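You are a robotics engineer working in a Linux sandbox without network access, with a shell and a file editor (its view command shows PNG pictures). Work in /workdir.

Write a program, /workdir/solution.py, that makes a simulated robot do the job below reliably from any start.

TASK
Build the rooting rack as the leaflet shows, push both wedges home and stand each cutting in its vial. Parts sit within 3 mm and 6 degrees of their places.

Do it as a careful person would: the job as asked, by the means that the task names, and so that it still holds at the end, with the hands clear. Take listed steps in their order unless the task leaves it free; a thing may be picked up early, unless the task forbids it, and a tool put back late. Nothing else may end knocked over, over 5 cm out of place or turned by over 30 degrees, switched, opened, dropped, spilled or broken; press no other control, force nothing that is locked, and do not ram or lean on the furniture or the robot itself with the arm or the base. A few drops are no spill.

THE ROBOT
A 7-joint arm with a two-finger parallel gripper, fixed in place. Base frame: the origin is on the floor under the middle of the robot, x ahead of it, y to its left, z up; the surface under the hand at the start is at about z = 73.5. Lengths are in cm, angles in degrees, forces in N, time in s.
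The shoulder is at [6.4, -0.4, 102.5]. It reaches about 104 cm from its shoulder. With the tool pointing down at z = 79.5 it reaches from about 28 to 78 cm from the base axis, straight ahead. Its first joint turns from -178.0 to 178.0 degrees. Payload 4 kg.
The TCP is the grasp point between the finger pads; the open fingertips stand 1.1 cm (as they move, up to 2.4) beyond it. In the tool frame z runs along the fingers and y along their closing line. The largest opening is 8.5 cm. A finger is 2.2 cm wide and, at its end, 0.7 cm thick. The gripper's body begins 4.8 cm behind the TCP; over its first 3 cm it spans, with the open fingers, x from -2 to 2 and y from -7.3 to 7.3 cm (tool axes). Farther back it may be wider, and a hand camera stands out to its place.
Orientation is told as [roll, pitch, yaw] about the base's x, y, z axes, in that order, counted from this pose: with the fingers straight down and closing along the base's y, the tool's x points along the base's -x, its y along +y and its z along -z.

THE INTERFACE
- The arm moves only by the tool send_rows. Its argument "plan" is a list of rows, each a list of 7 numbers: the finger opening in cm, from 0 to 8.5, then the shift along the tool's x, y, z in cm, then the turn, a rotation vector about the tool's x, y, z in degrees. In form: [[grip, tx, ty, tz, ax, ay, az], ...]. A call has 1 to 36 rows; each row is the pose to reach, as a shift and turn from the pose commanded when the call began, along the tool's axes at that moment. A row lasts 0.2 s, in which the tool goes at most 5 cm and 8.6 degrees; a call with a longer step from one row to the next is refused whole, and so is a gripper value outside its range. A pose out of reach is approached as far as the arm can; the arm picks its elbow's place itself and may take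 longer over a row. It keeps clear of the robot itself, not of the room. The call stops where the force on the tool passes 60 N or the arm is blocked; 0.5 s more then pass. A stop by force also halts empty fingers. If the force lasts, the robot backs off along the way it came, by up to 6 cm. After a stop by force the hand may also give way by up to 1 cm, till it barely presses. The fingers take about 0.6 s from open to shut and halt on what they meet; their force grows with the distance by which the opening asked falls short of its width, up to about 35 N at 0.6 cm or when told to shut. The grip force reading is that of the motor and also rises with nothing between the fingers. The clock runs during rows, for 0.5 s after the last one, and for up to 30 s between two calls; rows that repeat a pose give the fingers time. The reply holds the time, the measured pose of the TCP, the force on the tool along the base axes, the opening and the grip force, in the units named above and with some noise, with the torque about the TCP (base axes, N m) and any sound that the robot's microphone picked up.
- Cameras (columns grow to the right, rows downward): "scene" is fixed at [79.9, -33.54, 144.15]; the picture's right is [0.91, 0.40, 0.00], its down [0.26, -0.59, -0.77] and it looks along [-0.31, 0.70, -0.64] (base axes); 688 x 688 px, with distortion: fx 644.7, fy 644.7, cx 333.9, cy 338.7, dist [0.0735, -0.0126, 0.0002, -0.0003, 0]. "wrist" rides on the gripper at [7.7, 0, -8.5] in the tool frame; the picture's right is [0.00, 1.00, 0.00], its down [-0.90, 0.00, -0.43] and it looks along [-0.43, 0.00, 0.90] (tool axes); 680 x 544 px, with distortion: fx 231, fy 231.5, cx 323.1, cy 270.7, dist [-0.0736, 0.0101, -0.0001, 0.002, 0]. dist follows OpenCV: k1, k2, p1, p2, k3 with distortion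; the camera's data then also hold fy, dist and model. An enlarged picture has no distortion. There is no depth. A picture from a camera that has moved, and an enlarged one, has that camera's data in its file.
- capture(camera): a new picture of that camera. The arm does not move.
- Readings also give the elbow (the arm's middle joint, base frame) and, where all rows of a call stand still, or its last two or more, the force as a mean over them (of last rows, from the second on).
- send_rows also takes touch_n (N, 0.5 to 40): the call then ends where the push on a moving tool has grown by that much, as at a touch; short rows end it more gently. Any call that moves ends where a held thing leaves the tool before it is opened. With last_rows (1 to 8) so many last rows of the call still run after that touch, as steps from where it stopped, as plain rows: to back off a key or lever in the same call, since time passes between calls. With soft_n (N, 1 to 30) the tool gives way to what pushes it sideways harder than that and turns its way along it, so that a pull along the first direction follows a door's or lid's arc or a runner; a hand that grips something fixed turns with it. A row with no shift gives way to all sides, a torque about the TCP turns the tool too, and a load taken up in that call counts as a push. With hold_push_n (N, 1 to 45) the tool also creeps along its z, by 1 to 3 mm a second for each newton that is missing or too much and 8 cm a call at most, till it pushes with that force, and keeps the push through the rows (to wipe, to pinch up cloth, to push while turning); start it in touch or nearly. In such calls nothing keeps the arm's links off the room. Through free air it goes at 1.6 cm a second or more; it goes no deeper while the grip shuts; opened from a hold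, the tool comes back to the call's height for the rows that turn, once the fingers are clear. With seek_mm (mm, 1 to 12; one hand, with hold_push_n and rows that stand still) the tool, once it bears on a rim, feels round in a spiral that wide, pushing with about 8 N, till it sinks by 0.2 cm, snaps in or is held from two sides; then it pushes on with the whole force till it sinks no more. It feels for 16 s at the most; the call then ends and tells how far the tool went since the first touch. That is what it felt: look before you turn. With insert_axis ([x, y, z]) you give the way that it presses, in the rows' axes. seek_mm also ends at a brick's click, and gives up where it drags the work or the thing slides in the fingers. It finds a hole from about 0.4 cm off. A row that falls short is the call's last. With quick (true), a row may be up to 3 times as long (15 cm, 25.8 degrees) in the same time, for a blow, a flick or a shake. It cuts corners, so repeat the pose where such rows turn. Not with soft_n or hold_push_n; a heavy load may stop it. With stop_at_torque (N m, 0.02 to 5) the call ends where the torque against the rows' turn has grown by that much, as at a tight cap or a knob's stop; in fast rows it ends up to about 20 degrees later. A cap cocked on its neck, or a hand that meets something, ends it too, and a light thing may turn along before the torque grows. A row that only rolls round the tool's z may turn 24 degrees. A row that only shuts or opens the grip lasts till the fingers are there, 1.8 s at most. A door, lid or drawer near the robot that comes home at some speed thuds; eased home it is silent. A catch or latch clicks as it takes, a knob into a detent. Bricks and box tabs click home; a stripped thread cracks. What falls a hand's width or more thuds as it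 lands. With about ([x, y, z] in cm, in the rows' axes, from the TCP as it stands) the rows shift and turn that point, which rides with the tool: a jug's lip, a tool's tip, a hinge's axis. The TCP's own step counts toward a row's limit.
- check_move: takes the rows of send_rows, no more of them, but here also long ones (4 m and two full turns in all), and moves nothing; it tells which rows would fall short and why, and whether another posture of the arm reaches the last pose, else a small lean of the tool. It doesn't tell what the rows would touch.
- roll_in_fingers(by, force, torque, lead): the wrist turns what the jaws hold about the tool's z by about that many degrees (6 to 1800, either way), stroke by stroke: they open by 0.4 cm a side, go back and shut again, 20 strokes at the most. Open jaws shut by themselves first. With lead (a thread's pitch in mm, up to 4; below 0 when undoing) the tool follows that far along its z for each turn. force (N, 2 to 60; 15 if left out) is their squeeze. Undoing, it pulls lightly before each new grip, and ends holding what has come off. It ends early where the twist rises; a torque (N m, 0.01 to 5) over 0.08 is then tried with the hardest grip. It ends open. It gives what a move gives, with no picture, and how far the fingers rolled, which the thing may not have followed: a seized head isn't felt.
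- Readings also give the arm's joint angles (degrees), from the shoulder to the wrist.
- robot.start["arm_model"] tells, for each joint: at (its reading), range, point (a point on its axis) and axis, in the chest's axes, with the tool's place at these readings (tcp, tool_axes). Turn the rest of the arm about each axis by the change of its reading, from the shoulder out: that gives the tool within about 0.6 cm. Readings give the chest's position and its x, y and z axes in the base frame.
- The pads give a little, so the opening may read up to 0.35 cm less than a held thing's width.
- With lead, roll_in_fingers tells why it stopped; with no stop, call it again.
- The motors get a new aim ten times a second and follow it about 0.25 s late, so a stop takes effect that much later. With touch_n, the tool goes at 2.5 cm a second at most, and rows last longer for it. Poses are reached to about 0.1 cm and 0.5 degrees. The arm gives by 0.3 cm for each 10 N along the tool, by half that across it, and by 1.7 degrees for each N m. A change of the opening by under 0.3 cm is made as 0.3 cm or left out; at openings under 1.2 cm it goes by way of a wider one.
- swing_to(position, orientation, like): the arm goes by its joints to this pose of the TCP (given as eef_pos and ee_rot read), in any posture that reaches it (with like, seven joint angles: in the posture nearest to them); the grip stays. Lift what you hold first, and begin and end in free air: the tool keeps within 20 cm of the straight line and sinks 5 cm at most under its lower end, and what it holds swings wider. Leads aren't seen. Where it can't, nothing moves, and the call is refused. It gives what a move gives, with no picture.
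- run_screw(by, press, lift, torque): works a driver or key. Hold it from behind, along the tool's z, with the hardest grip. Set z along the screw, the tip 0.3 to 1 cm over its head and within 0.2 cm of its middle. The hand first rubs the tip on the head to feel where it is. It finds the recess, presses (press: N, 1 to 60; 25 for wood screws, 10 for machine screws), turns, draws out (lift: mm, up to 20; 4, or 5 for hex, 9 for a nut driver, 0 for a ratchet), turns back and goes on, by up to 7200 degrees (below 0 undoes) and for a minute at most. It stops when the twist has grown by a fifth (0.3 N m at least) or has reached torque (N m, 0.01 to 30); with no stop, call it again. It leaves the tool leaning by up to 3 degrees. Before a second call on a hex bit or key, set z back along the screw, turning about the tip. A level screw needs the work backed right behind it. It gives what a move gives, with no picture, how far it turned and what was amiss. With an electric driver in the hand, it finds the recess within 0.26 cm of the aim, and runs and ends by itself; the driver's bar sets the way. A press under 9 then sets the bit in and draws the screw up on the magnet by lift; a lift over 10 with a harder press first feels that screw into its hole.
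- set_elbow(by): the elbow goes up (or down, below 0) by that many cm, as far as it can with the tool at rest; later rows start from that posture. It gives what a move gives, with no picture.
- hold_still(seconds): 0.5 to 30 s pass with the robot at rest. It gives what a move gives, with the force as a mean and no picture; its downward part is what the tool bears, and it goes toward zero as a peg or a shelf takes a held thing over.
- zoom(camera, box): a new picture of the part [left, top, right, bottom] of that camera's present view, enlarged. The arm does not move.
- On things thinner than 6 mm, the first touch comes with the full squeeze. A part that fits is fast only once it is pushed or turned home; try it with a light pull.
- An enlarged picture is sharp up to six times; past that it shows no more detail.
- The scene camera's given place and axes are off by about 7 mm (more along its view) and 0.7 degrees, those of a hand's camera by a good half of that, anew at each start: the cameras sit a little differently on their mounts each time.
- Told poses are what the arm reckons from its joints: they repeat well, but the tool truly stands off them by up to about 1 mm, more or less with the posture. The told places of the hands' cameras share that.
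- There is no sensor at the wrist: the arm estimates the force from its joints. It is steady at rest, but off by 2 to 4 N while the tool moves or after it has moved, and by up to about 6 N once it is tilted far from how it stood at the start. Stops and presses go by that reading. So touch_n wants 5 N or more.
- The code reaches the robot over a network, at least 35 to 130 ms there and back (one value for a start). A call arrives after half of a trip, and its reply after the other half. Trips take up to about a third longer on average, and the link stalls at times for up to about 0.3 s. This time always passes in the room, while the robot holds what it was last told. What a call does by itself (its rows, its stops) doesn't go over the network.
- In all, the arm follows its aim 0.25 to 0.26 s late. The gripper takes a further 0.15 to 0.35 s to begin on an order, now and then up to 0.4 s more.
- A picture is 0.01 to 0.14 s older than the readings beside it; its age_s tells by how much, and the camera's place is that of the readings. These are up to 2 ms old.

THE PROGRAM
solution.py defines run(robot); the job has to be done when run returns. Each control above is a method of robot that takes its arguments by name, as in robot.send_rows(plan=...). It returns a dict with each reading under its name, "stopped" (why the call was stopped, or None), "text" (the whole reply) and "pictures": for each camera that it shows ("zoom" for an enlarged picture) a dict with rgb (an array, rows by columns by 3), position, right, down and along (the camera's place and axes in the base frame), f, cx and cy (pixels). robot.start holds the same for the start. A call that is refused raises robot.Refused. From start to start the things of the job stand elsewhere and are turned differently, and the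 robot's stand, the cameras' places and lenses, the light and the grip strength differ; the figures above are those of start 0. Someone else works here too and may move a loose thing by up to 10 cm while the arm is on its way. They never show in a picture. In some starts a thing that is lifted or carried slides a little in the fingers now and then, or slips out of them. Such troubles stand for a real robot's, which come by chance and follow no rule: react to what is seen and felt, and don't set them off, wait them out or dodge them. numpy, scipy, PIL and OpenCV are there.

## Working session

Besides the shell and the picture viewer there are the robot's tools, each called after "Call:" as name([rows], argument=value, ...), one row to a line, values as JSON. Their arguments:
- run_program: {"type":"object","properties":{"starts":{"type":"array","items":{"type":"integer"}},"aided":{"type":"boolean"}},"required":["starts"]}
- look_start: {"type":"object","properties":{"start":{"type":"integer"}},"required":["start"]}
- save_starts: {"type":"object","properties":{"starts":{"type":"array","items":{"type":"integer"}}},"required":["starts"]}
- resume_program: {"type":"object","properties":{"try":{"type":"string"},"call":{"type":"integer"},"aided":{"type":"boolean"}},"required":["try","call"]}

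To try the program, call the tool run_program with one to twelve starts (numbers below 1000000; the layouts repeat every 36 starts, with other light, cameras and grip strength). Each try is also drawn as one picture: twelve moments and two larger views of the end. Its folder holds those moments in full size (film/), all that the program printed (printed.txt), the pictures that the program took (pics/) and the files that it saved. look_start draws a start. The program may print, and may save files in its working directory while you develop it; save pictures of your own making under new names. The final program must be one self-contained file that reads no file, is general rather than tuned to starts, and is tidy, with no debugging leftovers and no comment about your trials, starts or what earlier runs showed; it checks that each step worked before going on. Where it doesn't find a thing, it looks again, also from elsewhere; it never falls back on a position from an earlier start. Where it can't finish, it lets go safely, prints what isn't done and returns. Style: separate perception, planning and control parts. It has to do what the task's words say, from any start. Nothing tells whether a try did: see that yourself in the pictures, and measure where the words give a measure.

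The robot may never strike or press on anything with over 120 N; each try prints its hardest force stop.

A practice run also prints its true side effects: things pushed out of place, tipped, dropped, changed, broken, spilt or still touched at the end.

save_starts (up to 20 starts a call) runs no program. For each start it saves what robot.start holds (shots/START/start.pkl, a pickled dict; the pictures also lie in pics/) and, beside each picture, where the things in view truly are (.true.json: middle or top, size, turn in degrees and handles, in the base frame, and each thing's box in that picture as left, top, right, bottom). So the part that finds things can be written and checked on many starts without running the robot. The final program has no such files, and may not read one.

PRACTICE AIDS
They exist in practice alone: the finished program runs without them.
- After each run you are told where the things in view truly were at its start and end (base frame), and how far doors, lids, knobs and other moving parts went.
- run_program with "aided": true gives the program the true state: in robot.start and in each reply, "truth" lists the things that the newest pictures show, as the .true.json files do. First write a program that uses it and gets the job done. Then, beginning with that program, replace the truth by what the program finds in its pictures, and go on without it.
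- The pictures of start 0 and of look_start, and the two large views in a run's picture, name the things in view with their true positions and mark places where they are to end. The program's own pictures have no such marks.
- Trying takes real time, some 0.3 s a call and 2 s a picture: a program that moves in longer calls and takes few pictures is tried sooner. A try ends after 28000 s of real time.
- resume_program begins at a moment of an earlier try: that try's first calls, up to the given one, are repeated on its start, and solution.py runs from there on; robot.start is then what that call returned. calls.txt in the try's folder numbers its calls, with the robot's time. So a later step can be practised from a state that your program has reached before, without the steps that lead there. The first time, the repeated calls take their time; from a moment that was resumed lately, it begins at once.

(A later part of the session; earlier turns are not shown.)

```bash
cd /workdir; cat src/30_kinematics.py src/32_paths.py src/34_transfers.py
```

```text
# ==================================================================================================
# Planning: the arm's postures and paths
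# ==================================================================================================

class Kinematics:
    """The arm's joints in the board frame. Every method works on many postures at once."""

    MARGIN = np.array([10, 8, 10, 6, 12, 6, 12])

    def __init__(self, model, chest):
        self.at, limits = np.array(model["at"]), np.array(model["range"])
        self.low, self.high = limits[:, 0] + self.MARGIN, limits[:, 1] - self.MARGIN
        self.low[3] = 14  # short of a straight elbow, where the arm loses its way
        self.points, self.axes = apply(chest, model["point"]), unit(model["axis"]) @ chest[:3, :3].T
        tool_axes = Rotation.from_matrix(np.transpose(model["tool_axes"])).as_matrix()
        self.tool = chest @ rigid(tool_axes, model["tcp"])
        self.shoulder, self.ahead = self.points[1], bearing(chest[:3, 0])

    def forward(self, q):
        """The tool's poses, and a point on each joint's axis with that axis."""
        poses, points, axes = np.tile(np.eye(4), (len(q), 1, 1)), [], []
        for point, axis, angle in zip(self.points, self.axes, np.radians(q - self.at).T):
            points.append(poses[:, :3, :3] @ point + poses[:, :3, 3])
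            axes.append(poses[:, :3, :3] @ axis)
            joint = np.tile(np.eye(4), (len(q), 1, 1))
            joint[:, :3, :3] = Rotation.from_rotvec(angle[:, None] * axis).as_matrix()
            joint[:, :3, 3] = point - joint[:, :3, :3] @ point
            poses = poses @ joint
        return poses @ self.tool, np.stack(points, 1), np.stack(axes, 1)

    @staticmethod
    def joint_step(rates, error):
        damped = rates.transpose(0, 2, 1) @ rates + np.eye(6)
        return np.degrees(rates @ np.linalg.solve(damped, error[..., None]))[..., 0]

    def follow(self, goals, q, steps=12, limited=True, tolerance=0.1):
        """The postures near q, with the same elbow swivel, that come nearest to the goals."""
        q, lever = np.array(q, float), 20.0
        for _ in range(steps):
            poses, points, axes = self.forward(q)
            spin = Rotation.from_matrix(goals[:, :3, :3] @ poses[:, :3, :3].transpose(0, 2, 1))
            error = np.hstack([goals[:, :3, 3] - poses[:, :3, 3], lever * spin.as_rotvec()])
            rates = np.concatenate([np.cross(axes, poses[:, None, :3, 3] - points), lever * axes], 2)
            rates[:, 2] = 0
            step = self.joint_step(rates, error)
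            stuck = ((q <= self.low) & (step < 0)) | ((q >= self.high) & (step > 0))
            if limited and stuck.any():
                step = self.joint_step(rates * ~stuck[..., None], error)
            q += step * np.minimum(1, 35 / (np.abs(step).max(1, keepdims=True) + 1e-9))
            q = np.clip(q, self.low, self.high) if limited else wrapped(q)
        return q, norm(error, axis=1) < tolerance

    def solve(self, goals):
        """Elbow-up postures for the goals, with the elbow swivelled least, and which are valid."""
        wrists = goals[:, :3, 3] - 31 * goals[:, :3, 2] - self.shoulder
        seeds = np.tile([0.0, 30, 0, 85, 0, 60, 0], (len(goals), 1))
        seeds[:, 0] = wrapped(bearing(wrists.T) - self.ahead)
        seeds[:, 6] = wrapped(bearing(goals[:, :3, 0].T) - bearing(wrists.T))
        plain, reached = self.follow(goals, seeds, 22, limited=False)
        best, costs = plain.copy(), np.full(len(goals), np.inf)
        for swivel, flip in itertools.product((0, -40, 40), (False, True)):
            todo = np.flatnonzero(reached & (costs > 0.5))
            if not len(todo):
                break
            q = plain[todo] + (0, 0, swivel, 0, 0, 0, 0)
            if flip:
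                q = wrapped(q * (1, 1, 1, 1, 1, -1, 1) + (0, 0, 0, 0, 180, 0, 180))
            q, valid = self.follow(goals[todo], q, 12 if swivel else 3, limited=False)
            cost = np.where(valid & self.allowed(q), self.strain(q), np.inf)
            better = cost < costs[todo]
            best[todo[better]], costs[todo[better]] = q[better], cost[better]
        return best, np.isfinite(costs)

    def allowed(self, q):
        return ((q >= self.low) & (q <= self.high)).all(1) & (q[:, 1] > -35)

    def strain(self, q):
        """Grows as joints near their limits, the wrist straightens, or the elbow swivels."""
        room = np.c_[np.minimum(q - self.low, self.high - q), np.abs(q[:, 5]) + 5]
        return (np.maximum(0, 1 - room / 25) ** 2).sum(1) + np.abs(q[:, 2]) / 100


def clearance(points, solids, most=2.0):
    """For each set of points, its least distance from the solids, up to a cap."""
    least = np.full(len(points), most)
    owner, points = np.repeat(np.arange(len(points)), points.shape[1]), points.reshape(-1, 3)
    low, high = points.min(0), points.max(0)
    for solid in solids:
        centre, reach = solid.pose[:3, 3], np.abs(solid.pose[:3, :3]) @ solid.half + most
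        if (centre + reach > low).all() and (centre - reach < high).all():
            near = np.flatnonzero(points[:, 2] < centre[2] + reach[2])
            for axis in (0, 1):
                near = near[np.abs(points[near, axis] - centre[axis]) < reach[axis]]
            np.minimum.at(least, owner[near], solid.distance(points[near]))
    return least


def carried(poses, points):
    """The points, given in the tool frame, at each of the tool's poses."""
    return points @ poses[:, :3, :3].transpose(0, 2, 1) + poses[:, None, :3, 3]


def arm_clearance(kinematics, q, solids):
    """How far forearm and wrist stay from the solids."""
    poses, joints, _ = kinematics.forward(q)
    wrist = joints[:, 5, None]
    ends = np.stack([joints[:, 3], poses[:, :3, 3] - 22 * poses[:, :3, 2]], 1)
    spine = np.hstack([wrist + share * (ends - wrist) for share in (0, 0.3, 0.6, 1)])
    return clearance(spine, solids, 8.0) - 5.5


def between(*postures):
    """Closely spaced postures along straight lines in joint space."""
    legs = [np.linspace(a, b, int(np.abs((b - a) * (2, 2, 1, 2, 1, 1, 1)).max() / 6) + 2)[1:]
            for a, b in zip(postures, postures[1:])]
    return np.vstack(legs)


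def waypoints(kinematics, ends):
    """Postures that a route may pass: its ends, the same raised, and some strewn in between."""
    random, poses, found = np.random.default_rng(0), kinematics.forward(ends)[0], [ends]
    inward = unit((kinematics.shoulder - poses[:, :3, 3]) * (1, 1, 0))
    for rise in (2, 4, 7, 11, 16, 22):
        raised = shift(rise * Z) @ poses
        above, reached = kinematics.follow(raised, found[-1])
        raised[~reached, :3, 3] += 0.4 * rise * inward[~reached]
        found.append(kinematics.follow(raised, above)[0])
    strewn = (ends[0] + random.random((60, 1)) * (ends[1] - ends[0]) + (0, -20, 0, 5, 0, 0, 0)
              + random.normal(size=(60, 7)) * (10, 12, 0, 12, 15, 15, 15))
    return np.vstack([*found, strewn[kinematics.allowed(strewn)]])


def plan_route(kinematics, start, goal, points, solids):
    """Postures to pass from start to goal that keep the points (tool frame) clear; or None."""
    ends = kinematics.forward(np.array([start, goal]))[0]
    tight = clearance(carried(ends, points), solids, 3.0) - 0.2
    if tight[1] < -0.2:
        return None

    def clear(postures):
        tools = kinematics.forward(postures)[0]
        away = norm(tools[:, None, :3, 3] - ends[:, :3, 3], axis=2)
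        needed = np.minimum(2.8, (tight + 0.15 * np.maximum(0, away - 3)).min(1))
        return ((clearance(carried(tools, points), solids, 3.0) >= needed)
                & (arm_clearance(kinematics, postures, solids) > 0))

    nodes = waypoints(kinematics, np.array([start, goal]))
    nodes = np.vstack([nodes[:2], nodes[2:][clear(nodes[2:])]])
    lengths = 15 + norm((nodes - nodes[:, None]) * (2, 2, 1, 1.5, 0.7, 0.7, 0.4), axis=2)
    passable = lru_cache(None)(lambda a, b: clear(between(nodes[a], nodes[b])).all())
    while True:
        toward_goal, path = dijkstra(lengths, indices=1, return_predecessors=True)[1], [0]
        if toward_goal[0] < 0:
            return None
        while path[-1] != 1:
            path.append(toward_goal[path[-1]])
        blocked = next((leg for leg in zip(path, path[1:]) if not passable(*leg)), None)
        if blocked is None:
            return nodes[path[1:]]
        lengths[blocked] = lengths[blocked[::-1]] = np.inf


def leaning(position, side, lean):
    """A tool pose with the camera towards the given bearing and the fingers leaning away from it."""
    return frame(position, -Z - np.tan(np.radians(lean)) * heading(side), heading(side))


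def lookout(kinematics, tool, points, solids):
    """The posture that comes nearest to a tool pose, raised where something tall stands."""
    goals = np.array([shift(rise * Z) @ tool for rise in range(0, 20, 2)])
    q = np.clip(kinematics.solve(goals)[0], kinematics.low, kinematics.high)
    q = kinematics.follow(goals, q)[0]
    return q[np.argmax(clearance(carried(kinematics.forward(q)[0], points), solids, 3.0))]


# ==================================================================================================
# Planning: grasps and transfers
# ==================================================================================================

PLAY = 1.2          # by so much the fingers open wider than a part
LOCKED = 3.0        # the width across a cheek and the head of a wedge that is home
REGRASP = 8.0       # the cost of putting a part down and taking it up again


@lru_cache(maxsize=None)
def hand_sweep(width):
    """The room that the hand takes up, open and shut on a part of this width."""
    shut = hand_skin(width)
    return np.vstack([hand_skin(width + PLAY), shut[shut[:, 2] > -3]]) if width else shut


@lru_cache(maxsize=None)
def grasps_of(kind):
    """The tool poses in the part's frame that fit round it, with their widths and costs."""
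    grasps = []
    for pinch in kind.pinches:
        first = unit(np.cross(pinch.across, Z if pinch.across[2] == 0 else X))
        tools, costs = [], []
        for angle, side, (rank, depth) in itertools.product(
                range(0, 360, 10), (1, -1), enumerate(pinch.depths)):
            z = turn(pinch.across, angle)[:3, :3] @ first
            tools.append(frame(pinch.centre + (depth - fingertip(pinch.width)) * z, z,
                               side * np.cross(pinch.across, z)))
            costs.append(pinch.cost + 0.5 * rank)
        skin = hand_sweep(pinch.width)
        pads = (skin[:, 2] > -1.5) & (np.abs(skin[:, 1]) < pinch.width / 2 + 0.2)
        room = clearance(carried(np.array(tools), skin[~pads]), kind.shape.solids, 0.3)
        grasps += [(tool, pinch.width, cost)
                   for tool, cost, free in zip(tools, costs, room > 0.12) if free]
    return tuple(map(np.array, zip(*grasps)))


@dataclass
class Transfer:
    """A way of taking a part to a goal."""
    part: Part
    grasp: np.ndarray       # the tool in the part's frame
    width: float
    goal: np.ndarray
    pick: np.ndarray        # the arm's postures at either end
    place: np.ndarray
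    cost: float
    seat: Seat = None       # None for a move that only puts the part somewhere else


@dataclass
class Nudge:
    """A way of pushing a part that cannot be gripped where it lies, with the fingers shut."""
    part: Part
    tool: np.ndarray        # where the push starts, in the part's frame
    posture: np.ndarray
    stroke: np.ndarray      # how the tool moves from there
    goal: np.ndarray        # roughly where that takes the part


def hover_height(tools, width):
    """How far over each tool pose the hand is clear of everything loose."""
    tips = np.array([(x, 0, fingertip(width)) for x in span(1.1)])
    return np.maximum(4.0, ABOVE_VIALS - carried(tools, tips)[..., 2].min(1))


class Planner:
    """Chooses grasps, and the moves that have to come first where a part cannot go directly."""

    def __init__(self, arm, bench):
        self.arm, self.bench = arm, bench

    @property
    def kinematics(self):
        return self.arm.kinematics

    def stations(self, tools, widths, without, entry=None):
        """The posture for each tool pose and what it costs; infinite where the hand cannot be.

        With an entry the pose is one of letting go: the hand comes that way and draws back.
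        """
        postures, costs = np.zeros((len(tools), 7)), np.full(len(tools), np.inf)
        tilt = np.degrees(np.arccos(np.clip(-tools[:, 2, 2], -1, 1)))
        usable = (tilt < 82) & (np.abs(tools[:, 2, 1]) < (0.3 if entry is None else 1))
        solids = self.bench.solids(*without)
        for width in set(widths):
            at, skin = np.flatnonzero(usable & (widths == width)), hand_sweep(width)
            room = np.ones(len(at))
            ways = [(0 * Z, 0)] + ([] if entry is None else [(entry / 2, 0), (entry, 0), (0 * Z, 3)])
            for offset, back in ways:
                if len(at):
                    poses = shift(offset) @ tools[at] @ shift(0, 0, -back)
                    room = np.minimum(room, self.room(poses, skin, without))
                    at, room = at[room > 0.2], room[room > 0.2]
            if not len(at):
                continue
            postures[at], valid = self.kinematics.solve(tools[at])
            above = tools[at].copy()
            above[:, :3, 3] += (hover_height(above, width)[:, None] * Z if entry is None
                                else entry + 3 * Z)
            q, reached = self.kinematics.follow(above, postures[at], 6, tolerance=1.0 if entry is None else 0.1)
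            valid &= (reached & (np.abs(q - postures[at]).max(1) < 40)
                      & (arm_clearance(self.kinematics, postures[at], solids) > 0.5))
            cost = (4 * (1 - room) ** 2 + (tilt[at] / 50) ** 2 + (tilt[at] / 70) ** 10
                    + self.kinematics.strain(postures[at]) + self.kinematics.strain(q))
            costs[at] = np.where(valid, cost, np.inf)
        return postures, costs

    def room(self, tools, skin, without):
        """The hand's clearance; the ground and the rack are better known than the rest."""
        points, bench = carried(tools, skin), self.bench
        ground = clearance(points, bench.GROUND, 0.4)
        room = np.minimum(clearance(points, bench.clutter(*without), 1.0),
                          2.5 * np.minimum(ground, clearance(points, bench.rack(*without), 0.4)))
        return np.where(ground > 0.2, room, 0)

    def transfers(self, part, goals, entry, ignored=()):
        """The ways of taking a part to one of the goals with a single grasp, best first."""
        grasps, widths, costs = grasps_of(part.kind)
        without = part, *ignored
        strays = [solid for other in self.bench.loose() if other not in without
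                  for solid in other.solids]
        goals = goals[clearance(carried(goals, part.kind.shape.skin), strays) > 0.5]
        picks, pick_costs = self.stations(part.pose @ grasps, widths, without)
        ranked = [k for k in np.argsort(costs + pick_costs) if np.isfinite(pick_costs[k])]
        found = []
        while ranked and len(goals):
            if found and min(t.cost for t in found) < (costs + pick_costs)[ranked[0]] + 1.5:
                break
            batch, ranked = np.split(ranked, [max(8, 500 // len(goals))])
            k, j = np.array(list(itertools.product(batch, range(len(goals))))).T
            places, place_costs = self.stations(goals[j] @ grasps[k], widths[k], without, entry)
            total = (costs + pick_costs)[k] + place_costs + np.abs(places - picks[k]).max(1) / 200
            found += [Transfer(part, grasps[k[i]], widths[k[i]], goals[j[i]], picks[k[i]], places[i],
                               total[i]) for i in np.flatnonzero(np.isfinite(total))]
            ranked = list(ranked)
        return sorted(found, key=lambda transfer: transfer.cost)

    def free_spots(self, part, rest):
        """Poses for setting a part down on the board, well away from the work still to come."""
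        places = ground_grid((-40, 40), (-20, 4), 0, 2.0).reshape(-1, 3)
        centred = shift(-apply(rest, part.kind.shape.skin.mean(0)) * (1, 1, 0)) @ rest
        things = [s for s in self.bench.solids(part) if s not in self.bench.GROUND]
        needed = [*BASE.solids, *(solid for other in self.bench.loose(CHEEKS, SLATES, RAILS, WEDGES, VIALS)
                                  if other is not part for solid in other.solids)]
        merit = (0.5 * np.minimum(distance_from(needed, places + Z), 10)
                 - 0.3 * np.abs(norm((places - self.kinematics.shoulder)[:, :2], axis=1) - 50).clip(10))
        spots = []
        for yaw in range(0, 360, 30):
            poses = np.array([shift(place) @ turn(Z, yaw) @ centred for place in places])
            points = carried(poses, part.kind.shape.skin[::3])
            room = clearance(points, things, 4.0)
            inside = box(BOARD_X, BOARD_Y, span(99)).distance(points).max(1) < -1.0
            score = np.where(inside & (room > 0.8), merit + room, -np.inf)
            for _ in range(2):
                best = np.argmax(score)
                if np.isfinite(score[best]):
                    spots.append(poses[best])
                score[norm(places - places[best], axis=1) < 8] = -np.inf
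        return np.array(spots).reshape(-1, 4, 4)

    def aside(self, part, depth=1):
        """A transfer that gets a part out of the way, or first one that hinders this."""
        rest = max(part.kind.rests, key=lambda rest: rest[2, :3] @ part.pose[2, :3])
        spots = self.free_spots(part, rest)
        return (next(iter(self.transfers(part, spots, Z)), None)
                or (self.clearing(part, spots, Z, depth - 1) if depth else None))

    def clearing(self, part, goals, entry, depth=1):
        """A transfer that takes away something loose that is in the way."""
        ends = np.array([part.points.mean(0), goals[0, :3, 3]])
        near = sorted(((distance_from(other.solids, ends).min(), k, other) for k, other in enumerate(
            self.bench.known(VIALS, WEDGES, *CUTTINGS.values())) if other is not part))
        suspects = [other for distance, _, other in near if distance < 14][:4]
        if not suspects or not self.transfers(part, goals, entry, suspects):
            return None
        for count in range(1, len(suspects) + 1):
            for group in itertools.combinations(suspects, count):
                if self.transfers(part, goals, entry, group):
                    move = next(filter(None, (self.aside(other, depth) for other in group)), None)
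                    if move:
                        return move
        return None

    def staging(self, part, goals, entry):
        """The first of the transfers that take a part to a goal by way of putting it down."""
        grasps, widths, costs = grasps_of(part.kind)

        def costs_at(poses, entry=None):
            return np.array([self.stations(pose @ grasps, widths, [part], entry)[1] for pose in poses])

        at_start = costs_at([part.pose])
        spots = np.concatenate([self.free_spots(part, rest) for rest in part.kind.rests])
        if np.isinf(at_start).all() or not len(spots):
            return None
        at_spot, onward = costs_at(spots), costs_at(goals, entry).min(0)
        for _ in range(3):  # what remains to do from each spot, and with each grasp
            remains = (at_spot + costs + onward).min(1)
            onward = np.minimum(onward, (at_spot + REGRASP + remains[:, None]).min(0))
        total = (at_start + costs + at_spot).min(1) + remains
        return next((move for k in np.argsort(total) if total[k] < np.inf
                     for move in self.transfers(part, spots[[k]], Z)), None)

    def pressing(self, seat, part):
        """The tool pose and posture in which the fingers hold a wedge's head against its cheek."""
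        tools = np.array([
            self.bench.base @ seat.pose @ frame((-0.7, 0, 0.95 + 0.6 * abs(lean)), lean * Y - Z, side * Y)
            @ shift(0, 0, -fingertip(LOCKED)) for lean in np.linspace(-0.6, 0.6, 9) for side in (1, -1)])
        postures, costs = self.stations(tools, np.full(len(tools), LOCKED + 2), [part])
        best = np.argmin(costs + np.abs(postures - self.arm.joints).max(1) / 400)
        return (tools[best], postures[best]) if costs[best] < np.inf else None

    def pushers(self, part, middle, way):
        """Poses of the shut hand just behind a part that is to be pushed one way."""
        poses, backs = [], np.arange(0.8, 4, 0.2)
        outward = unit((middle - self.kinematics.shoulder) * (1, 1, 0))
        for side, lean in itertools.product(range(0, 360, 90), (0, 0.15, 0.4)):
            tip = frame(middle + 0.4 * Z, lean * outward - Z, heading(bearing(way) + side))
            tools = np.array([shift(-back * way) @ tip @ shift(0, 0, -fingertip(0)) for back in backs])
            clear = clearance(carried(tools, hand_skin(0)), part.solids) > 0.14
            poses += [tools[np.argmax(clear)]] if clear.any() else []
        return np.array(poses).reshape(-1, 4, 4)

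    def nudging(self, part):
        """A push that gets a part to where the fingers fit round it."""
        shape, (grasps, widths, costs) = part.kind.shape, grasps_of(part.kind)
        body = part.solids[0].pose[:3, 3]
        things = [solid for solid in self.bench.solids(part) if solid not in self.bench.GROUND]
        along = bearing(apply(part.pose, np.ptp(shape.skin, axis=0) ** 4) - part.pose[:3, 3])
        best = np.inf, None
        for angle, distance in itertools.product(range(0, 360, 30), (2.0, 3.5, 5.0)):
            way = heading(along + angle)
            path = np.array([shift(d * way) @ part.pose for d in np.linspace(0, distance, 6)])
            room = clearance(carried(path, shape.skin), things)
            jam = max(0, min(room[0], 0) - room.min())
            tools = self.pushers(part, body, way)
            if jam > 0.8 or not len(tools):
                continue
            postures, start_costs = self.stations(tools, np.zeros(len(tools)), [part])
            stroke = (distance + 0.3) * way
            cost = start_costs + self.stations(shift(stroke) @ tools, np.zeros(len(tools)), [part])[1]
            k = np.argmin(cost)
            cost = cost[k] + 0.3 * distance + 6 * jam + abs(np.sin(np.radians(angle)))
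            if cost < best[0]:
                cost += (costs + self.stations(path[-1] @ grasps, widths, [part])[1]).min()
            if cost < best[0]:
                best = cost, Nudge(part, inv(part.pose) @ tools[k], postures[k], stroke, path[-1])
        return best[1]

    def next_move(self, seat):
        """The next transfer towards filling the seat; None if there is none."""
        parts, goals = self.bench.known(seat.kind), seat.goals(self.bench.base)
        parts.sort(key=lambda part: norm(part.pose[:3, 3] - goals[0, :3, 3]))
        for part in parts:
            for move in self.transfers(part, goals, seat.entry):
                return replace(move, seat=seat)
        for helper in (self.clearing, self.staging):
            for part in parts:
                move = helper(part, goals, seat.entry)
                if move:
                    return move
        return next(filter(None, (self.nudging(part) for part in parts if part.kind is not VIALS)), None)

    def onward(self, move, goals, entry):
        """The best way on to one of the goals with the grasp that the hand has; None if none."""
        widths = np.full(len(goals), move.width)
        places, costs = self.stations(goals @ move.grasp, widths, [move.part], entry)
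        best = np.argmin(costs + np.abs(places - self.arm.joints).max(1) / 100)
        return replace(move, goal=goals[best], place=places[best]) if costs[best] < np.inf else None

    def retreat(self, move):
        """A way of putting down the part in the hand; None if there is none."""
        spots = np.concatenate([self.free_spots(move.part, rest) for rest in move.part.kind.rests])
        return self.onward(replace(move, seat=None), spots, Z) if len(spots) else None
```

```bash
cd /workdir; cat src/40_control.py src/50_scout.py
```

```text
# ==================================================================================================
# Control
# ==================================================================================================

class Setback(Exception):
    """A step did not work out; the job looks again and retries."""


class NoWay(Setback):
    """No free route for the arm was found."""


class Slipped(Setback):
    """What the fingers held has left them."""


class GiveUp(Exception):
    """The job cannot be finished."""


class Arm:
    """Moves the hand and takes pictures, all in the board frame."""

    def __init__(self, robot):
        self.robot, self.reading, self.opening, self.gripping = robot, robot.start, 8.5, False
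        self.mount_errors = {"wrist": np.eye(4), "scene": np.eye(4)}
        self.told_aim, self.readings = told_tool(robot.start), 1
        self.set_board(np.eye(4))

    def set_board(self, board):
        start = self.robot.start
        chest = rigid(np.transpose(start["chest axes"]), start["chest position"])
        self.board, self.kinematics = board, Kinematics(start["arm_model"], inv(board) @ chest)

    @property
    def tool(self):
        return inv(self.board) @ told_tool(self.reading)

    @property
    def aim(self):
        """The pose last commanded, from which the next rows count."""
        return inv(self.board) @ self.told_aim

    @property
    def joints(self):
        return np.array(self.reading["joint angles"])

    @property
    def width(self):
        return self.reading["grip_width"]

    def locate(self, view):
        return view.locate(self.board, self.mount_errors[view.name])

    def view(self, picture, camera):
        return self.locate(View(picture, camera, self.reading))

    def look(self, camera="wrist"):
        return self.view(self.robot.capture(camera=camera)["pictures"][camera], camera)

    def zoom(self, view, points):
        """An enlarged picture of the part of the present view in which the points lie."""
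        uv = np.clip(view.project(points), 0, view.size)
        low, high = uv.min(0), uv.max(0)
        half = np.clip((0.55 * (high - low) / view.size).max(), 0.085, 0.5) * view.size
        middle = np.clip((low + high) / 2, half, view.size - half)
        bounds = [int(edge) for edge in (*(middle - half), *(middle + half))]
        return self.view(self.robot.zoom(camera=view.name, box=bounds)["pictures"]["zoom"], view.name)

    def note(self, reading, expected, may_touch=False):
        """Takes in a reading; tells whether the move ended at a touch."""
        self.reading, stopped = reading, reading["stopped"]
        lag = untwist(inv(expected) @ told_tool(reading))  # poses scatter, so the aim is averaged
        self.readings = 1 if norm(lag[:3]) > 0.2 or norm(lag[3:]) > 1 else min(self.readings + 1, 6)
        self.told_aim = expected @ twist(lag / self.readings)
        if self.gripping and (self.width < self.opening + 0.12 or "left the tool" in str(stopped)):
            self.gripping = False
            raise Slipped("it slipped out of the fingers")
        if stopped and not may_touch:
            raise Setback(f"the arm was {stopped}")
        return bool(stopped)

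    def send(self, steps, **options):
        plan = [[float(self.opening), *map(float, step)] for step in steps]
        return self.note(self.robot.send_rows(plan=plan, **options),
                         self.told_aim @ twist(steps[-1]), "touch_n" in options)

    def trace(self, poses, stride=4.0, **options):
        """Takes the tool through closely spaced poses; tells whether it ended at a touch."""
        poses = list(poses)
        while poses:
            origin, steps = inv(self.aim), [np.zeros(6)]
            while poses and len(steps) < 30 and norm(steps[-1][3:]) < 130:
                step = untwist(origin @ poses.pop(0))
                change = step - steps[-1]
                count = int(max(norm(change[:3]) / stride, norm(change[3:]) / 8.2)) + 1
                steps += list(np.linspace(steps[-1], step, count + 1)[1:])
            if self.send(steps[1:], **options):
                return True
        return False

    def glide(self, goal, stride=2.0, **options):
        """Moves in a straight line."""
        start = self.aim
        step = untwist(inv(start) @ goal)
        count = int(max(norm(step[:3]) / stride, norm(step[3:]) / 5)) + 1
        return self.trace([start @ twist(step * (k + 1) / count) for k in range(count)], **options)

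    def grip(self, opening):
        self.opening, self.gripping = opening, False
        self.send([np.zeros(6)])

    def swing(self, posture):
        """Goes by the joints, in halves where the whole way is refused."""
        told = self.board @ self.kinematics.forward(posture[None])[0][0]
        angles = Rotation.from_matrix(told[:3, :3] @ FINGERS_DOWN).as_euler("xyz", degrees=True)
        try:
            self.note(self.robot.swing_to(position=told[:3, 3].tolist(), like=posture.tolist(),
                                          orientation=angles.tolist()), told)
        except self.robot.Refused:
            if np.abs(posture - self.joints).max() < 30:
                self.trace(self.kinematics.forward(between(self.joints, posture))[0])
            else:
                self.swing((self.joints + posture) / 2)
                self.swing(posture)

    def travel(self, posture, points, solids):
        """Takes the arm to a posture, keeping the points (tool frame) clear of the solids."""
        route = plan_route(self.kinematics, self.joints, posture, points, solids)
        if route is None:
            raise NoWay("no free way for the arm")
        for stage in route:
            change = np.abs(stage - self.joints)
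            if change[[0, 2, 4, 6]].max() > 20:
                self.swing(stage)
            elif change.max() > 0.5:
                self.trace(self.kinematics.forward(between(self.joints, stage))[0])


# ==================================================================================================
# Perception with the arm's help: keeping track of the bench
# ==================================================================================================

# Where the hand stands, to which side of it the camera is, and how far the fingers lean.
SURVEY = [((20, -11, 22), 180, 12), ((-8, -11, 23), 180, 20), ((-39, -9, 22), 180, 5),
          ((-30, -8, 22), 90, -10), ((0, -5, 22), 90, -62), ((0, -8, 22), 90, -10),
          ((31, -8, 20), 90, -10), ((38, -9, 20), 0, 5), ((8, -11, 23), 0, 20), ((-22, -9, 22), 0, 12)]
UNSEEN_LEAFLET = box(span(50), (0, 40), (-1, 0)).moved(shift(0, 10, 0) @ LEAFLET_LEAN)


class Scout:
    """Takes pictures and brings the bench up to date with them."""

    def __init__(self, arm, bench):
        self.arm, self.bench, self.searches = arm, bench, 0
        self.elusive = set()    # parts that seemed gone, and turned out not to be

    def tour(self, stops, solids):
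        """Wrist views from those of the stops that the arm can get to."""
        arm, views = self.arm, []
        arm.grip(8.5)
        skin = hand_skin(arm.opening)
        for stop in stops if arm.joints[6] > 0 else stops[::-1]:
            with suppress(NoWay):
                arm.travel(lookout(arm.kinematics, leaning(*stop), skin, solids), skin, solids)
                views.append(arm.look())
        return views

    def get_bearings(self):
        """Locates the board and calibrates both cameras; gives the wrist views that did it."""
        arm = self.arm
        views = [arm.view(picture, camera) for camera, picture in arm.robot.start["pictures"].items()]
        for _ in range(3):
            arm.set_board(np.eye(4))
            arm.set_board(guess_board([arm.locate(view) for view in views]))
            afar = self.sight([shift(x, -7, 0)[:3, 3] + span(np.array([13, 12, 0]))
                               for x in (-24, 0, 24)], "scene")
            tour = self.tour(SURVEY, [BLANKET.swollen(2.0), UNSEEN_LEAFLET])
            board, _ = fit_pose(tour, LANDMARKS, np.eye(4), (1.2, 1.2, 0.4, 0, 0, 1.2))
            arm.set_board(arm.board @ board)
            board, mount, support = calibrate([arm.locate(view) for view in tour])
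            if support > 0.6:
                arm.set_board(arm.board @ board)
                arm.mount_errors.update(wrist=mount, scene=scene_mount([*map(arm.locate, afar)]))
                return [*map(arm.locate, tour)]
            views += [*tour, afar[0]]
        raise GiveUp("the work board was not found")

    def survey(self):
        """Finds board, leaflet and parts; gives the order of the cuttings on the leaflet."""
        bench, views = self.bench, self.get_bearings()
        bench.reference = board_colour(views)
        bench.leaflet, _ = find_leaflet(views, bench.reference)
        self.find_lost(views)
        for distance in (0, 4, -4):
            order = read_leaflet(views, bench.leaflet)
            if order:
                return order
            x, y, _ = bench.leaflet[:3, 3]
            views += self.tour([((x + distance, y - 12, 17), 90, -55)], bench.obstacles())
        raise GiveUp("the leaflet could not be read")

    def find_lost(self, views):
        """Looks in the views for every part whose whereabouts are unknown."""
        bench = self.bench
        finder = Finder(views, bench.reference, bench.hiders())
        finder.discount("glass", moved(LEAFLET.solids, bench.leaflet))
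        for part in bench.parts:
            finder.discount(part.kind.colours[0][0], part.solids)
        behind_leaflet = box(span(22), (-1, 40), (-2, 30)).moved(
            frame(bench.leaflet[:3, 3], Z, bench.leaflet[:3, 0]))
        for part in bench.lost():
            hiders, spread = bench.hiders(), (0.3, 0.3, 0.3, 4, 4, 4 if part.kind.turns else 0)
            solids = [behind_leaflet, *OFF_TABLE, *hiders,
                      *(solid for other in bench.parts for solid in other.solids)]
            pose, sure = best_fit([finder.find(part.kind, solids, hiders),
                                   *(fit_pose(views, part.kind.shape, hint, spread, hiders)
                                     for hint in part.hints)])
            if sure > 0.25:
                part.pose = pose
                finder.discount(part.kind.colours[0][0], part.solids)
                if part.hints and gap(pose, part.hints[0])[0] < 0.6:
                    self.elusive.add(part)

    def review(self, views, parts):
        """Checks that loose parts still show where they were; tells whether all do."""
        for part in parts:
            hiders = self.bench.hiders(part)
            pose, support = settle_pose(views, part.kind, part.pose, 0.3, 4, hiders)
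            if colour_share(views, part, self.bench.reference, hiders) < 0.1:
                part.lose()
        return all(part.pose is not None for part in parts)

    def search(self):
        """Looks over the whole table again, each time from other places."""
        self.searches += 1
        aside = 3 * heading(137 * self.searches) + self.searches % 3 * Z
        views = self.tour([(place + aside, side, lean) for place, side, lean in SURVEY if lean > -45],
                          self.bench.obstacles())
        self.review(views, self.bench.known())
        self.find_lost(views)

    def sight(self, regions, camera="wrist"):
        """A wide view, and an enlarged one of each set of points."""
        wide = self.arm.look(camera)
        return [wide, *(self.arm.zoom(wide, points) for points in regions)]

    def check_around(self, view, part):
        """Makes sure that nothing near the hand has been moved, maybe into its way."""
        near = [other for other in self.bench.known() if other not in {part, *self.elusive}
                and norm((other.points.mean(0) - self.arm.tool[:3, 3])[:2]) < 20]
        if not self.review([view], near):
            raise Setback("something close by is not where it was")

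    def confirm(self, part):
        """Takes a close look at a loose part and corrects its pose; gives the wide view."""
        views, hiders = self.sight([part.points]), self.bench.hiders(part)
        pose, support = best_fit(settle_pose(views, part.kind, part.pose, reach, yaw, hiders)
                                 for reach, yaw in ((0.3, 4), (1.0, 12)))
        if part.kind is VIALS and abs(pose[2, 2]) < 0.5:  # lying, its ends look much alike
            flipped = pose @ shift(VIAL_LENGTH * Z) @ turn(X, 180)
            pose, support = max((pose, support), settle_pose(views, VIALS, flipped, 0.2, 1, hiders),
                                key=lambda fit: fit[1])
        distance, angle = gap(pose, part.pose)
        share = colour_share(views, replace(part, pose=pose), self.bench.reference, hiders)
        if not (support > 0.22 if part in self.elusive else support > 0.33 and not share < 0.1):
            part.lose()
            raise Setback(f"the {part.kind.name} is not where it was")
        part.pose = pose
        if distance > 1.0 or angle > 15:
            raise Setback(f"the {part.kind.name} lies otherwise than it seemed")
        return views[0]

    def in_hand(self, views, move):
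        """Measures how the part sits between the fingers, which flatten a soft one."""
        tool, part = self.arm.tool, move.part
        flat = tool @ np.diag([1, self.arm.width / move.width if part.kind.give else 1, 1, 1])
        pose, _ = best_fit(fit_pose(views, part.kind.shape, flat @ inv(move.grasp), spread,
                                    self.bench.hiders(part), tool, trust=100)
                           for spread in ((0.12, 0.1, 0.12, 0.3, 1, 0.3), (0.7, 0.1, 0.7, 0.5, 9, 0.5)))
        move.grasp = twist(untwist(inv(pose) @ flat))

    def follow_rack(self, views, about, load):
        """Corrects the pose of the rack, which stands loose, if it has clearly shifted."""
        bench = self.bench
        by, support = best_fit(
            fit_pose(views, bench.rack_top(), np.eye(4), (reach, reach, 0, 0, 0, yaw),
                     bench.hiders() + load, about) for reach, yaw in ((0.15, 0.4), (0.8, 3)))
        distance, angle = gap(about, by @ about)
        if support > 0.35 and (distance > 0.2 or angle > 0.5):
            bench.move_rack(by)

    def at_rack(self, seat, part, pose):
        """Views of a part at a seat from both cameras, each trued to the rack as it shows there."""
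        bench, middle = self.bench, self.bench.base @ seat.pose
        load = [solid.swollen(0.1) for solid in moved(part.kind.shape.opaque, pose)]
        regions = [apply(middle, mouth + span(np.full(3, 3.5))) for mouth in seat.mouths]
        views = self.sight(regions) + self.sight(regions, "scene")[1:]
        self.follow_rack(views, middle, load)
        for view in views:
            across = frame(middle[:3, 3], np.mean(regions, (0, 1)) - view.eye, view.camera[:3, 0])
            seen, support = fit_pose([view], bench.rack_top(), np.eye(4), (0.1, 0.1, 0, 0, 0, 0),
                                     bench.hiders() + load, across)
            if support > 0.35:
                view.camera = inv(seen) @ view.camera
        return views

    def check_seated(self, seat, part, place):
        """Measures a part that should be at a place on the base."""
        bench = self.bench
        views = self.at_rack(seat, part, bench.base @ place)
        spread = np.array([0.08, 0.08, 0.08, 0.6, 0.6, 0.6 if part.kind.turns else 0])
        part.pose, support = best_fit(fit_pose(views, part.kind.shape, bench.base @ place,
                                               scale * spread, bench.hiders(part), trust=100)
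                                      for scale in (1, 7))
        if support < 0.2:
            part.lose()
        if part.pose is None or not seat.takes(bench.base, part.pose):
            raise Setback(f"the {part.kind.name} does not sit in its place")
```

```bash
cd /workdir; cat src/60_job.py dev/log.py dev/build.sh dev/ed.py dev/st.py
```

```text
# ==================================================================================================
# Control: picking, placing and fitting
# ==================================================================================================

TOUCH = 8.0     # N; a push that counts as a touch
SQUEEZE = 1.0   # by so much the opening asked falls short of a part's width


# Where to aim after each miss: along the hand camera's line of sight, which it judges worst, and across.
FEELERS = 0.12 * np.array([(0, 0), (0, 0), (1, 0), (-1, 0), (0, 1), (0, -1), (2, 0), (-2, 0)])


class Hand:
    """Carries out transfers, checking each step by sight and touch."""

    def __init__(self, arm, bench, scout, planner):
        self.arm, self.bench, self.scout, self.planner = arm, bench, scout, planner
        self.move = None    # the transfer whose part is in the fingers

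    @property
    def load(self):
        return [self.move.part] if self.move else []

    def points(self):
        """The hand and what it holds, in the tool frame."""
        held = [apply(inv(self.move.grasp), part.kind.shape.skin) for part in self.load]
        return np.vstack([hand_skin(round(self.arm.width, 1)), *held])

    def over(self, tool, posture):
        """The same pose, raised till hand and load are clear of everything loose, and its posture."""
        tool = shift(max(0, ABOVE_VIALS - apply(tool, self.points())[:, 2].min()) * Z) @ tool
        postures, reached = self.arm.kinematics.follow(tool[None], posture[None])
        return tool if reached[0] else self.arm.kinematics.forward(postures)[0][0], postures[0]

    def rise(self):
        self.arm.glide(self.over(self.arm.aim, self.arm.joints)[0], 3.0)

    def go_over(self, tool, posture):
        self.arm.travel(self.over(tool, posture)[1], self.points(), self.bench.obstacles(*self.load))

    def lower(self, tool):
        """Goes straight to a pose near things; nothing should be met on the way."""
        if self.arm.glide(tool, touch_n=TOUCH):
            raise Setback("the hand met something")

    def reach(self, part, grasp, width, posture):
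        """Brings the hand to a pose that is given in a part's frame, looking at the part on the way."""
        self.arm.grip(width and width + PLAY)
        self.go_over(shift(3.5 * Z) @ part.pose @ grasp, posture)
        self.scout.check_around(self.scout.confirm(part), part)
        while True:
            tool = part.pose @ grasp
            if self.planner.room(tool[None], hand_sweep(width), [part])[0] < 0.06:
                raise Setback(f"no room for the fingers at the {part.kind.name}")
            if self.arm.tool[2, 3] < tool[2, 3] + 5:
                return self.lower(tool)
            self.lower(shift(2.5 * Z) @ tool)
            self.scout.confirm(part)

    def nudge(self, push):
        arm, part = self.arm, push.part
        self.reach(part, push.tool, 0, push.posture)
        arm.glide(shift(push.stroke) @ arm.aim, 0.3, touch_n=6)
        arm.glide(shift(-0.3 * unit(push.stroke)) @ arm.aim)
        part.pose = push.goal
        part.lose()
        self.rise()

    def pick(self, move):
        arm, part = self.arm, move.part
        self.reach(part, move.grasp, move.width, move.pick)
        arm.grip(max(0, move.width - SQUEEZE))
        if arm.width < arm.opening + 0.15 or not -0.3 < move.width - arm.width < 0.3 + part.kind.give:
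            arm.grip(move.width + PLAY)
            part.lose()
            raise Setback(f"the {part.kind.name} was not gripped")
        self.move, arm.gripping = move, True
        part.lose()
        arm.glide(shift(1.5 * Z) @ arm.aim, 0.5)
        self.rise()

    def let_go(self):
        arm, move, self.move = self.arm, self.move, None
        arm.grip(move.width + PLAY)
        arm.glide(arm.aim @ shift(0, 0, -3), 1.0)

    def inspect(self, goals, entry):
        """Looks at the load with both cameras, and plans anew if it has slid in the fingers."""
        move, before = self.move, self.move.grasp
        region = [apply(self.arm.tool @ inv(before), move.part.kind.shape.skin)]
        self.scout.in_hand(self.scout.sight(region) + self.scout.sight(region, "scene")[1:], move)
        distance, angle = gap(before, move.grasp)
        if distance > 0.4 or angle > 4:
            self.move = self.planner.onward(move, goals, entry) or self.planner.retreat(move) or move
            raise Setback(f"the {move.part.kind.name} has slid in the fingers")

    def set_down(self):
        arm, move = self.arm, self.move
        self.go_over(move.goal @ move.grasp, move.place)
        self.inspect(move.goal[None], Z)
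        self.lower(shift(1.0 * Z) @ move.goal @ move.grasp)
        arm.glide(move.goal @ move.grasp, 0.2, touch_n=6)
        self.let_go()
        move.part.pose = move.goal
        self.rise()

    def gauge(self, place):
        """Measures the load at its seat; gives how far it has to go, and where it is seen from."""
        arm, move = self.arm, self.move
        views = self.scout.at_rack(move.seat, move.part, arm.tool @ inv(move.grasp))
        self.scout.in_hand(views, move)
        offset = (inv(self.bench.base) @ arm.tool @ inv(move.grasp) - place)[:3, 3]
        return offset @ unit(move.seat.entry), views[0].eye - arm.tool[:3, 3]

    def slide_in(self, place):
        """Feeds the load into its seat, by sight and till a touch; tells whether it went in."""
        arm, move = self.arm, self.move
        length, out = norm(move.seat.entry), unit(move.seat.entry)

        def tool_at(distance, aside=0):
            return self.bench.base @ shift(distance * out + aside) @ place @ move.grasp

        self.lower(tool_at(length + 0.8, 0.2 * Z))
        left, sight = self.gauge(place)
        for feeler in FEELERS:
            across = unit(np.cross(out, sight))
            aside, to_go = feeler @ [np.cross(out, across), across], [min(left + 0.4, length + 0.3)]
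            while to_go[-1] > -0.08:
                to_go.append(max(-0.08, to_go[-1] - (0.4 if 1.6 < to_go[-1] < length - 0.5 else 0.12)))
            arm.glide(tool_at(to_go[0], aside), 0.5)
            arm.trace([tool_at(distance, aside) for distance in to_go[1:]], touch_n=6)
            left, _ = self.gauge(place)
            if left < 0.45:
                return True
            if not out[2]:  # pushed from the side, the rack leans away unfelt, and has to come back
                arm.glide(tool_at(length + 1.4, 0.1 * Z), 0.3)
                left, _ = self.gauge(place)
        arm.glide(tool_at(length + 0.8), 0.5)
        return False

    def fit(self):
        """Takes the load to its seat and lets go of it there."""
        bench, move, seat, part = self.bench, self.move, self.move.seat, self.move.part
        place = inv(bench.base) @ move.goal
        self.go_over(shift(seat.entry + Z) @ move.goal @ move.grasp, move.place)
        self.inspect(seat.goals(bench.base), seat.entry)
        part.hints = part.hints[0], move.goal
        if not self.slide_in(place):
            self.move = self.planner.retreat(move) or move
            raise Setback(f"the {part.kind.name} would not go in")
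        self.let_go()
        self.scout.check_seated(seat, part, place)
        self.rise()

    def press_home(self, seat, part):
        """Squeezes a started wedge and its cheek together, which leaves the rack where it is."""
        arm, bench, plan = self.arm, self.bench, self.planner.pressing(seat, part)
        if plan is None:
            raise Setback("no room for the fingers at the wedge")
        way = (part.pose - bench.base @ seat.pose)[:3, 3] * (1, 1, 0)
        arm.grip(LOCKED + norm(way) + PLAY)
        self.go_over(*plan)
        self.lower(shift(way / 2) @ plan[0])
        arm.glide(plan[0], 0.2)
        arm.grip(LOCKED - SQUEEZE)
        is_home = -0.4 < arm.width - LOCKED < 0.1
        arm.grip(LOCKED + PLAY)
        self.rise()
        self.scout.check_seated(seat, part, seat.pose)
        if not is_home:
            raise Setback("the wedge did not go home")

    def recover(self):
        """Gets the hand back into free air after a setback."""
        with suppress(Setback):
            if self.move and not self.arm.gripping:
                self.let_go()
            self.rise()

    def withdraw(self):
        """Puts down whatever is in the fingers, and takes the hand well up."""
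        for _ in range(4):
            with suppress(Setback):
                self.recover()
                if self.move:
                    back = replace(self.move, goal=self.move.part.hints[0], place=self.move.pick)
                    self.move = self.planner.retreat(self.move) or back
                    self.set_down()
                self.go_over(shift(8 * Z) @ self.arm.aim, self.arm.joints)
                return


# ==================================================================================================
# The job
# ==================================================================================================

ATTEMPTS = 16   # transfers and setbacks that one seat may take


class Job:
    def __init__(self, robot):
        self.arm, self.bench, self.seats = Arm(robot), Bench(), []
        self.scout = Scout(self.arm, self.bench)
        self.planner = Planner(self.arm, self.bench)
        self.hand = Hand(self.arm, self.bench, self.scout, self.planner)
        self.unfound = []   # what the last search did not turn up

    def begin(self, seat):
        """Takes up the part that has to move next, or pushes it free."""
        bench = self.bench
        if bench.lost() != self.unfound or not bench.known(seat.kind):
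            self.scout.search()
            self.unfound = bench.lost()
        for part in bench.known(seat.kind):
            if seat.takes(bench.base, part.pose):
                if seat.kind is WEDGES:
                    self.hand.press_home(seat, part)
                return bench.accept(seat, part)
        move = self.planner.next_move(seat)
        if move is None:
            for part in bench.known(seat.kind):
                part.lose()
            raise Setback(f"no {seat.kind.name} is to be had")
        return self.hand.nudge(move) if isinstance(move, Nudge) else self.hand.pick(move)

    def step(self, seat):
        if not self.hand.move:
            self.begin(seat)
        if self.hand.move:
            self.hand.fit() if self.hand.move.seat else self.hand.set_down()

    def fill(self, seat):
        for _ in range(ATTEMPTS):
            try:
                self.step(seat)
            except Setback as setback:
                print(f"{seat.name}: {setback}")
                self.hand.recover()
            if seat.part:
                return
        raise GiveUp(f"the {seat.name} could not be fitted")

    def run(self):
        try:
            self.seats = rack_seats(self.scout.survey())
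            self.unfound = self.bench.lost()
            for seat in self.seats:
                self.fill(seat)
        except GiveUp as reason:
            print(f"Giving up: {reason}.")
        self.hand.withdraw()
        undone = [seat.name for seat in self.seats if not seat.part]
        print("Not done:", ", ".join(undone) or "nothing")


def run(robot):
    Job(robot).run()




# ---- development logging (not part of the final program) ----
import pickle, time, traceback, sys, copy
np.set_printoptions(suppress=True, linewidth=200, precision=2)
_LOG = open('log.txt', 'w'); _T0 = time.time(); _S = dict(n=0, job=None, truth=None); _FITS = []
def log(*a):
    print(f"#{_S['n']}", *a, file=_LOG, flush=True)
class _Spy:
    def __init__(self, robot): self._r = robot; self.start = robot.start; self.Refused = robot.Refused
    def __getattr__(self, name):
        f = getattr(self._r, name)
        def call(**k):
            try: r = f(**k)
            except self.Refused as e:
                log('REFUSED', name, str(e)[:150]); raise
            _S['n'] += 1
            for p in r.get('pictures', {}).values(): p['call'] = _S['n']; _S.setdefault('pics', []).append(_S['n'])
            if 'truth' in r and r.get('pictures'): _S['truth'] = r['truth']
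            if 'eef_pos' in r:
                arm = _S['job'].arm; T = inv(arm.board) @ told_tool(r)
                snd = [l[:80] for l in r['text'].replace('heard: \n','heard: ').split('\n') if 'sound' in l or 'heard' in l]
                log(f"  {name[:5]} n{len(k.get('plan', []))}", {a: b for a, b in k.items() if a not in ('plan', 'position', 'orientation', 'like')} or '', f"t{r['t']:.0f}", T[:3, 3], 'F', np.round(arm.board[:3, :3].T @ r['force'], 1), 'g', r['grip_width'], r['grasp_force'], (r['stopped'] or '')[:70], *snd)
            return r
        return call
_vi = View.__init__
def _view_init(self, picture, *a):
    _vi(self, picture, *a); self.call = picture.get('call', 0)
View.__init__ = _view_init
def _light(v):
    w = copy.copy(v); w.rgb = None; return w.__dict__
_fp = fit_pose
_NAMES = {id(globals()[n]): n for n in 'BASE CHEEK SLATE RAIL WEDGE VIAL CUTTING LEAFLET LANDMARKS'.split()}
def fit_pose(views, shape, pose, spread, hiders=(), axes=None, **k):
    out, s = _fp(views, shape, pose, spread, hiders, axes, **k)
    chain = [sys._getframe(i).f_code.co_name for i in (1, 2, 3, 4, 5)]
    if 'find' not in chain:
        A = pose if axes is None else axes
        who = next(c for c in chain if c not in ('settle_pose', '<listcomp>', '<genexpr>', 'best_fit', '<lambda>'))
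        log(' fit', who, _NAMES.get(id(shape), 'rack'), [v.call for v in views][:4], untwist(inv(A) @ out @ inv(pose) @ A), f's{s:.2f}', 'at', out[:3, 3])
        _FITS.append(dict(who=who, shape=_NAMES.get(id(shape)) or shape.edges, views=[_light(v) for v in views], pose=pose, spread=spread, hiders=[(h.pose, h.half, h.is_round) for h in hiders], axes=axes, out=out, s=s, k=k))
    return out, s
_ff = Finder.find
def _find(self, kind, *a):
    p, s = _ff(self, kind, *a); log(' found', kind.name, None if p is None else (p[:3, 3], p[:3, 2]), round(s, 2)); return p, s
Finder.find = _find
_nm = Planner.next_move
def _next(self, seat):
    m = _nm(self, seat)
    if isinstance(m, Nudge): log('PLAN nudge', m.part.kind.name, m.part.pose[:3, 3], m.stroke); return m
    f = m and bool(m.seat); tl = lambda T: round(angle_between(T[:3, 2], -Z))
    log('PLAN', seat.name, m and (m.part.kind.name, m.part.pose[:3, 3], '>', m.goal[:3, 3], f, m.width, tl(m.part.pose @ m.grasp), tl(m.goal @ m.grasp), round(m.cost, 1)))
    return m
Planner.next_move = _next
_st = Job.step
def _step(self, seat):
    b = self.bench
    if not self.hand.move: pickle.dump(dict(n=_S['n'], start={k: v for k, v in self.arm.robot.start.items() if k != 'pictures'}, board=self.arm.board, mount=self.arm.mount_errors, opening=self.arm.opening,
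                     base=b.base, leaflet=b.leaflet, reference=b.reference, parts=[(p.pose, p.fitted) for p in b.parts], order=[s.name.split()[0] for s in self.seats[-4:]],
                     seats=[b.parts.index(s.part) if s.part else None for s in self.seats]), open(f"state{_S['n']}.pkl", 'wb'))
    log('STEP', seat.name, 'real', round(time.time() - _T0))
    return _st(self, seat)
Job.step = _step
_cs = colour_share
def colour_share(views, part, *a):
    r = _cs(views, part, *a); log(' share', sys._getframe(1).f_code.co_name, part.kind.name, round(float(r), 2)); return r
_se = Scout.check_seated
def _seated(self, seat, part, place):
    try: _se(self, seat, part, place)
    finally: log('SEATED', seat.name, part.pose is not None and np.array(seat.miss(self.bench.base, part.pose)))
Scout.check_seated = _seated
def restore(robot, path):
    d = pickle.load(open(path, 'rb')); now = robot.start
    robot.start = d['start']
    job = _S['job'] = Job(robot); arm, b = job.arm, job.bench
    arm.reading, arm.mount_errors, arm.opening = now, d['mount'] if isinstance(d['mount'], dict) else dict(wrist=d['mount'], scene=np.eye(4)), d['opening']; arm.set_board(d['board'])
    b.base = d.get('base', np.eye(4))
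    b.leaflet, b.reference = d['leaflet'], d['reference']
    for p, (pose, fitted) in zip(b.parts, d['parts']): p.pose, p.fitted = pose, fitted
    job.seats = rack_seats(d['order'])
    for s, k in zip(job.seats, d['seats']): s.part = None if k is None else b.parts[k]
    _S['n'] = d['n']; arm.told_aim = told_tool(now)
    return job
def main(robot):
    job = _S['job'] = Job(robot); job.run()
_print = print
def print(*a, **k):
    _print(*a, **k)
    if 'file' not in k: log('PRINT', *a)
def run(robot):
    try: main(_Spy(robot))
    except Exception: print(traceback.format_exc()[-900:])
    pickle.dump(_FITS, open('fits.pkl', 'wb')); pickle.dump(_S.get('pics', []), open('piccalls.pkl', 'wb'))
    print('calls', _S['n'], 'real', round(time.time() - _T0), 't', _S['job'].arm.reading['t'])

def resume(robot, path):
    job = restore(robot, path)
    job.scout.survey = lambda: None; seats = job.seats; globals()['rack_seats'] = lambda o: seats; fl = job.fill
    job.fill = lambda seat: seat.part or fl(seat); job.run()
#!/bin/bash
cd /workdir
cat src/*.py "$@" > solution.py
python3 -c "import ast;ast.parse(open('solution.py').read())"
def sub(f,a,b):
    f='/workdir/src/'+f if not f.startswith('dev/') else '/workdir/'+f
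    s=open(f).read(); assert s.count(a)==1,(f,s.count(a),a); open(f,'w').write(s.replace(a,b))
def cut(f,start,end,new):
    f='/workdir/src/'+f; s=open(f).read(); i=s.index(start); j=s.index(end,i) if end else len(s); open(f,'w').write(s[:i]+new+s[j:])
from common import *
def state(path):
    d=pickle.load(open(path,'rb')); r=R(); r.start=d['start']; job=Job(r); arm,b=job.arm,job.bench
    arm.mount_errors=d['mount']; arm.set_board(d['board']); b.base=d['base']; b.leaflet,b.reference=d['leaflet'],d['reference']
    for p,(pose,fitted) in zip(b.parts,d['parts']): p.pose,p.fitted=pose,fitted
    job.seats=rack_seats(d['order'])
    for s,k in zip(job.seats,d['seats']): s.part=None if k is None else b.parts[k]
    return job
def tilt(T): return round(angle_between(T[:3,2],-Z))
```

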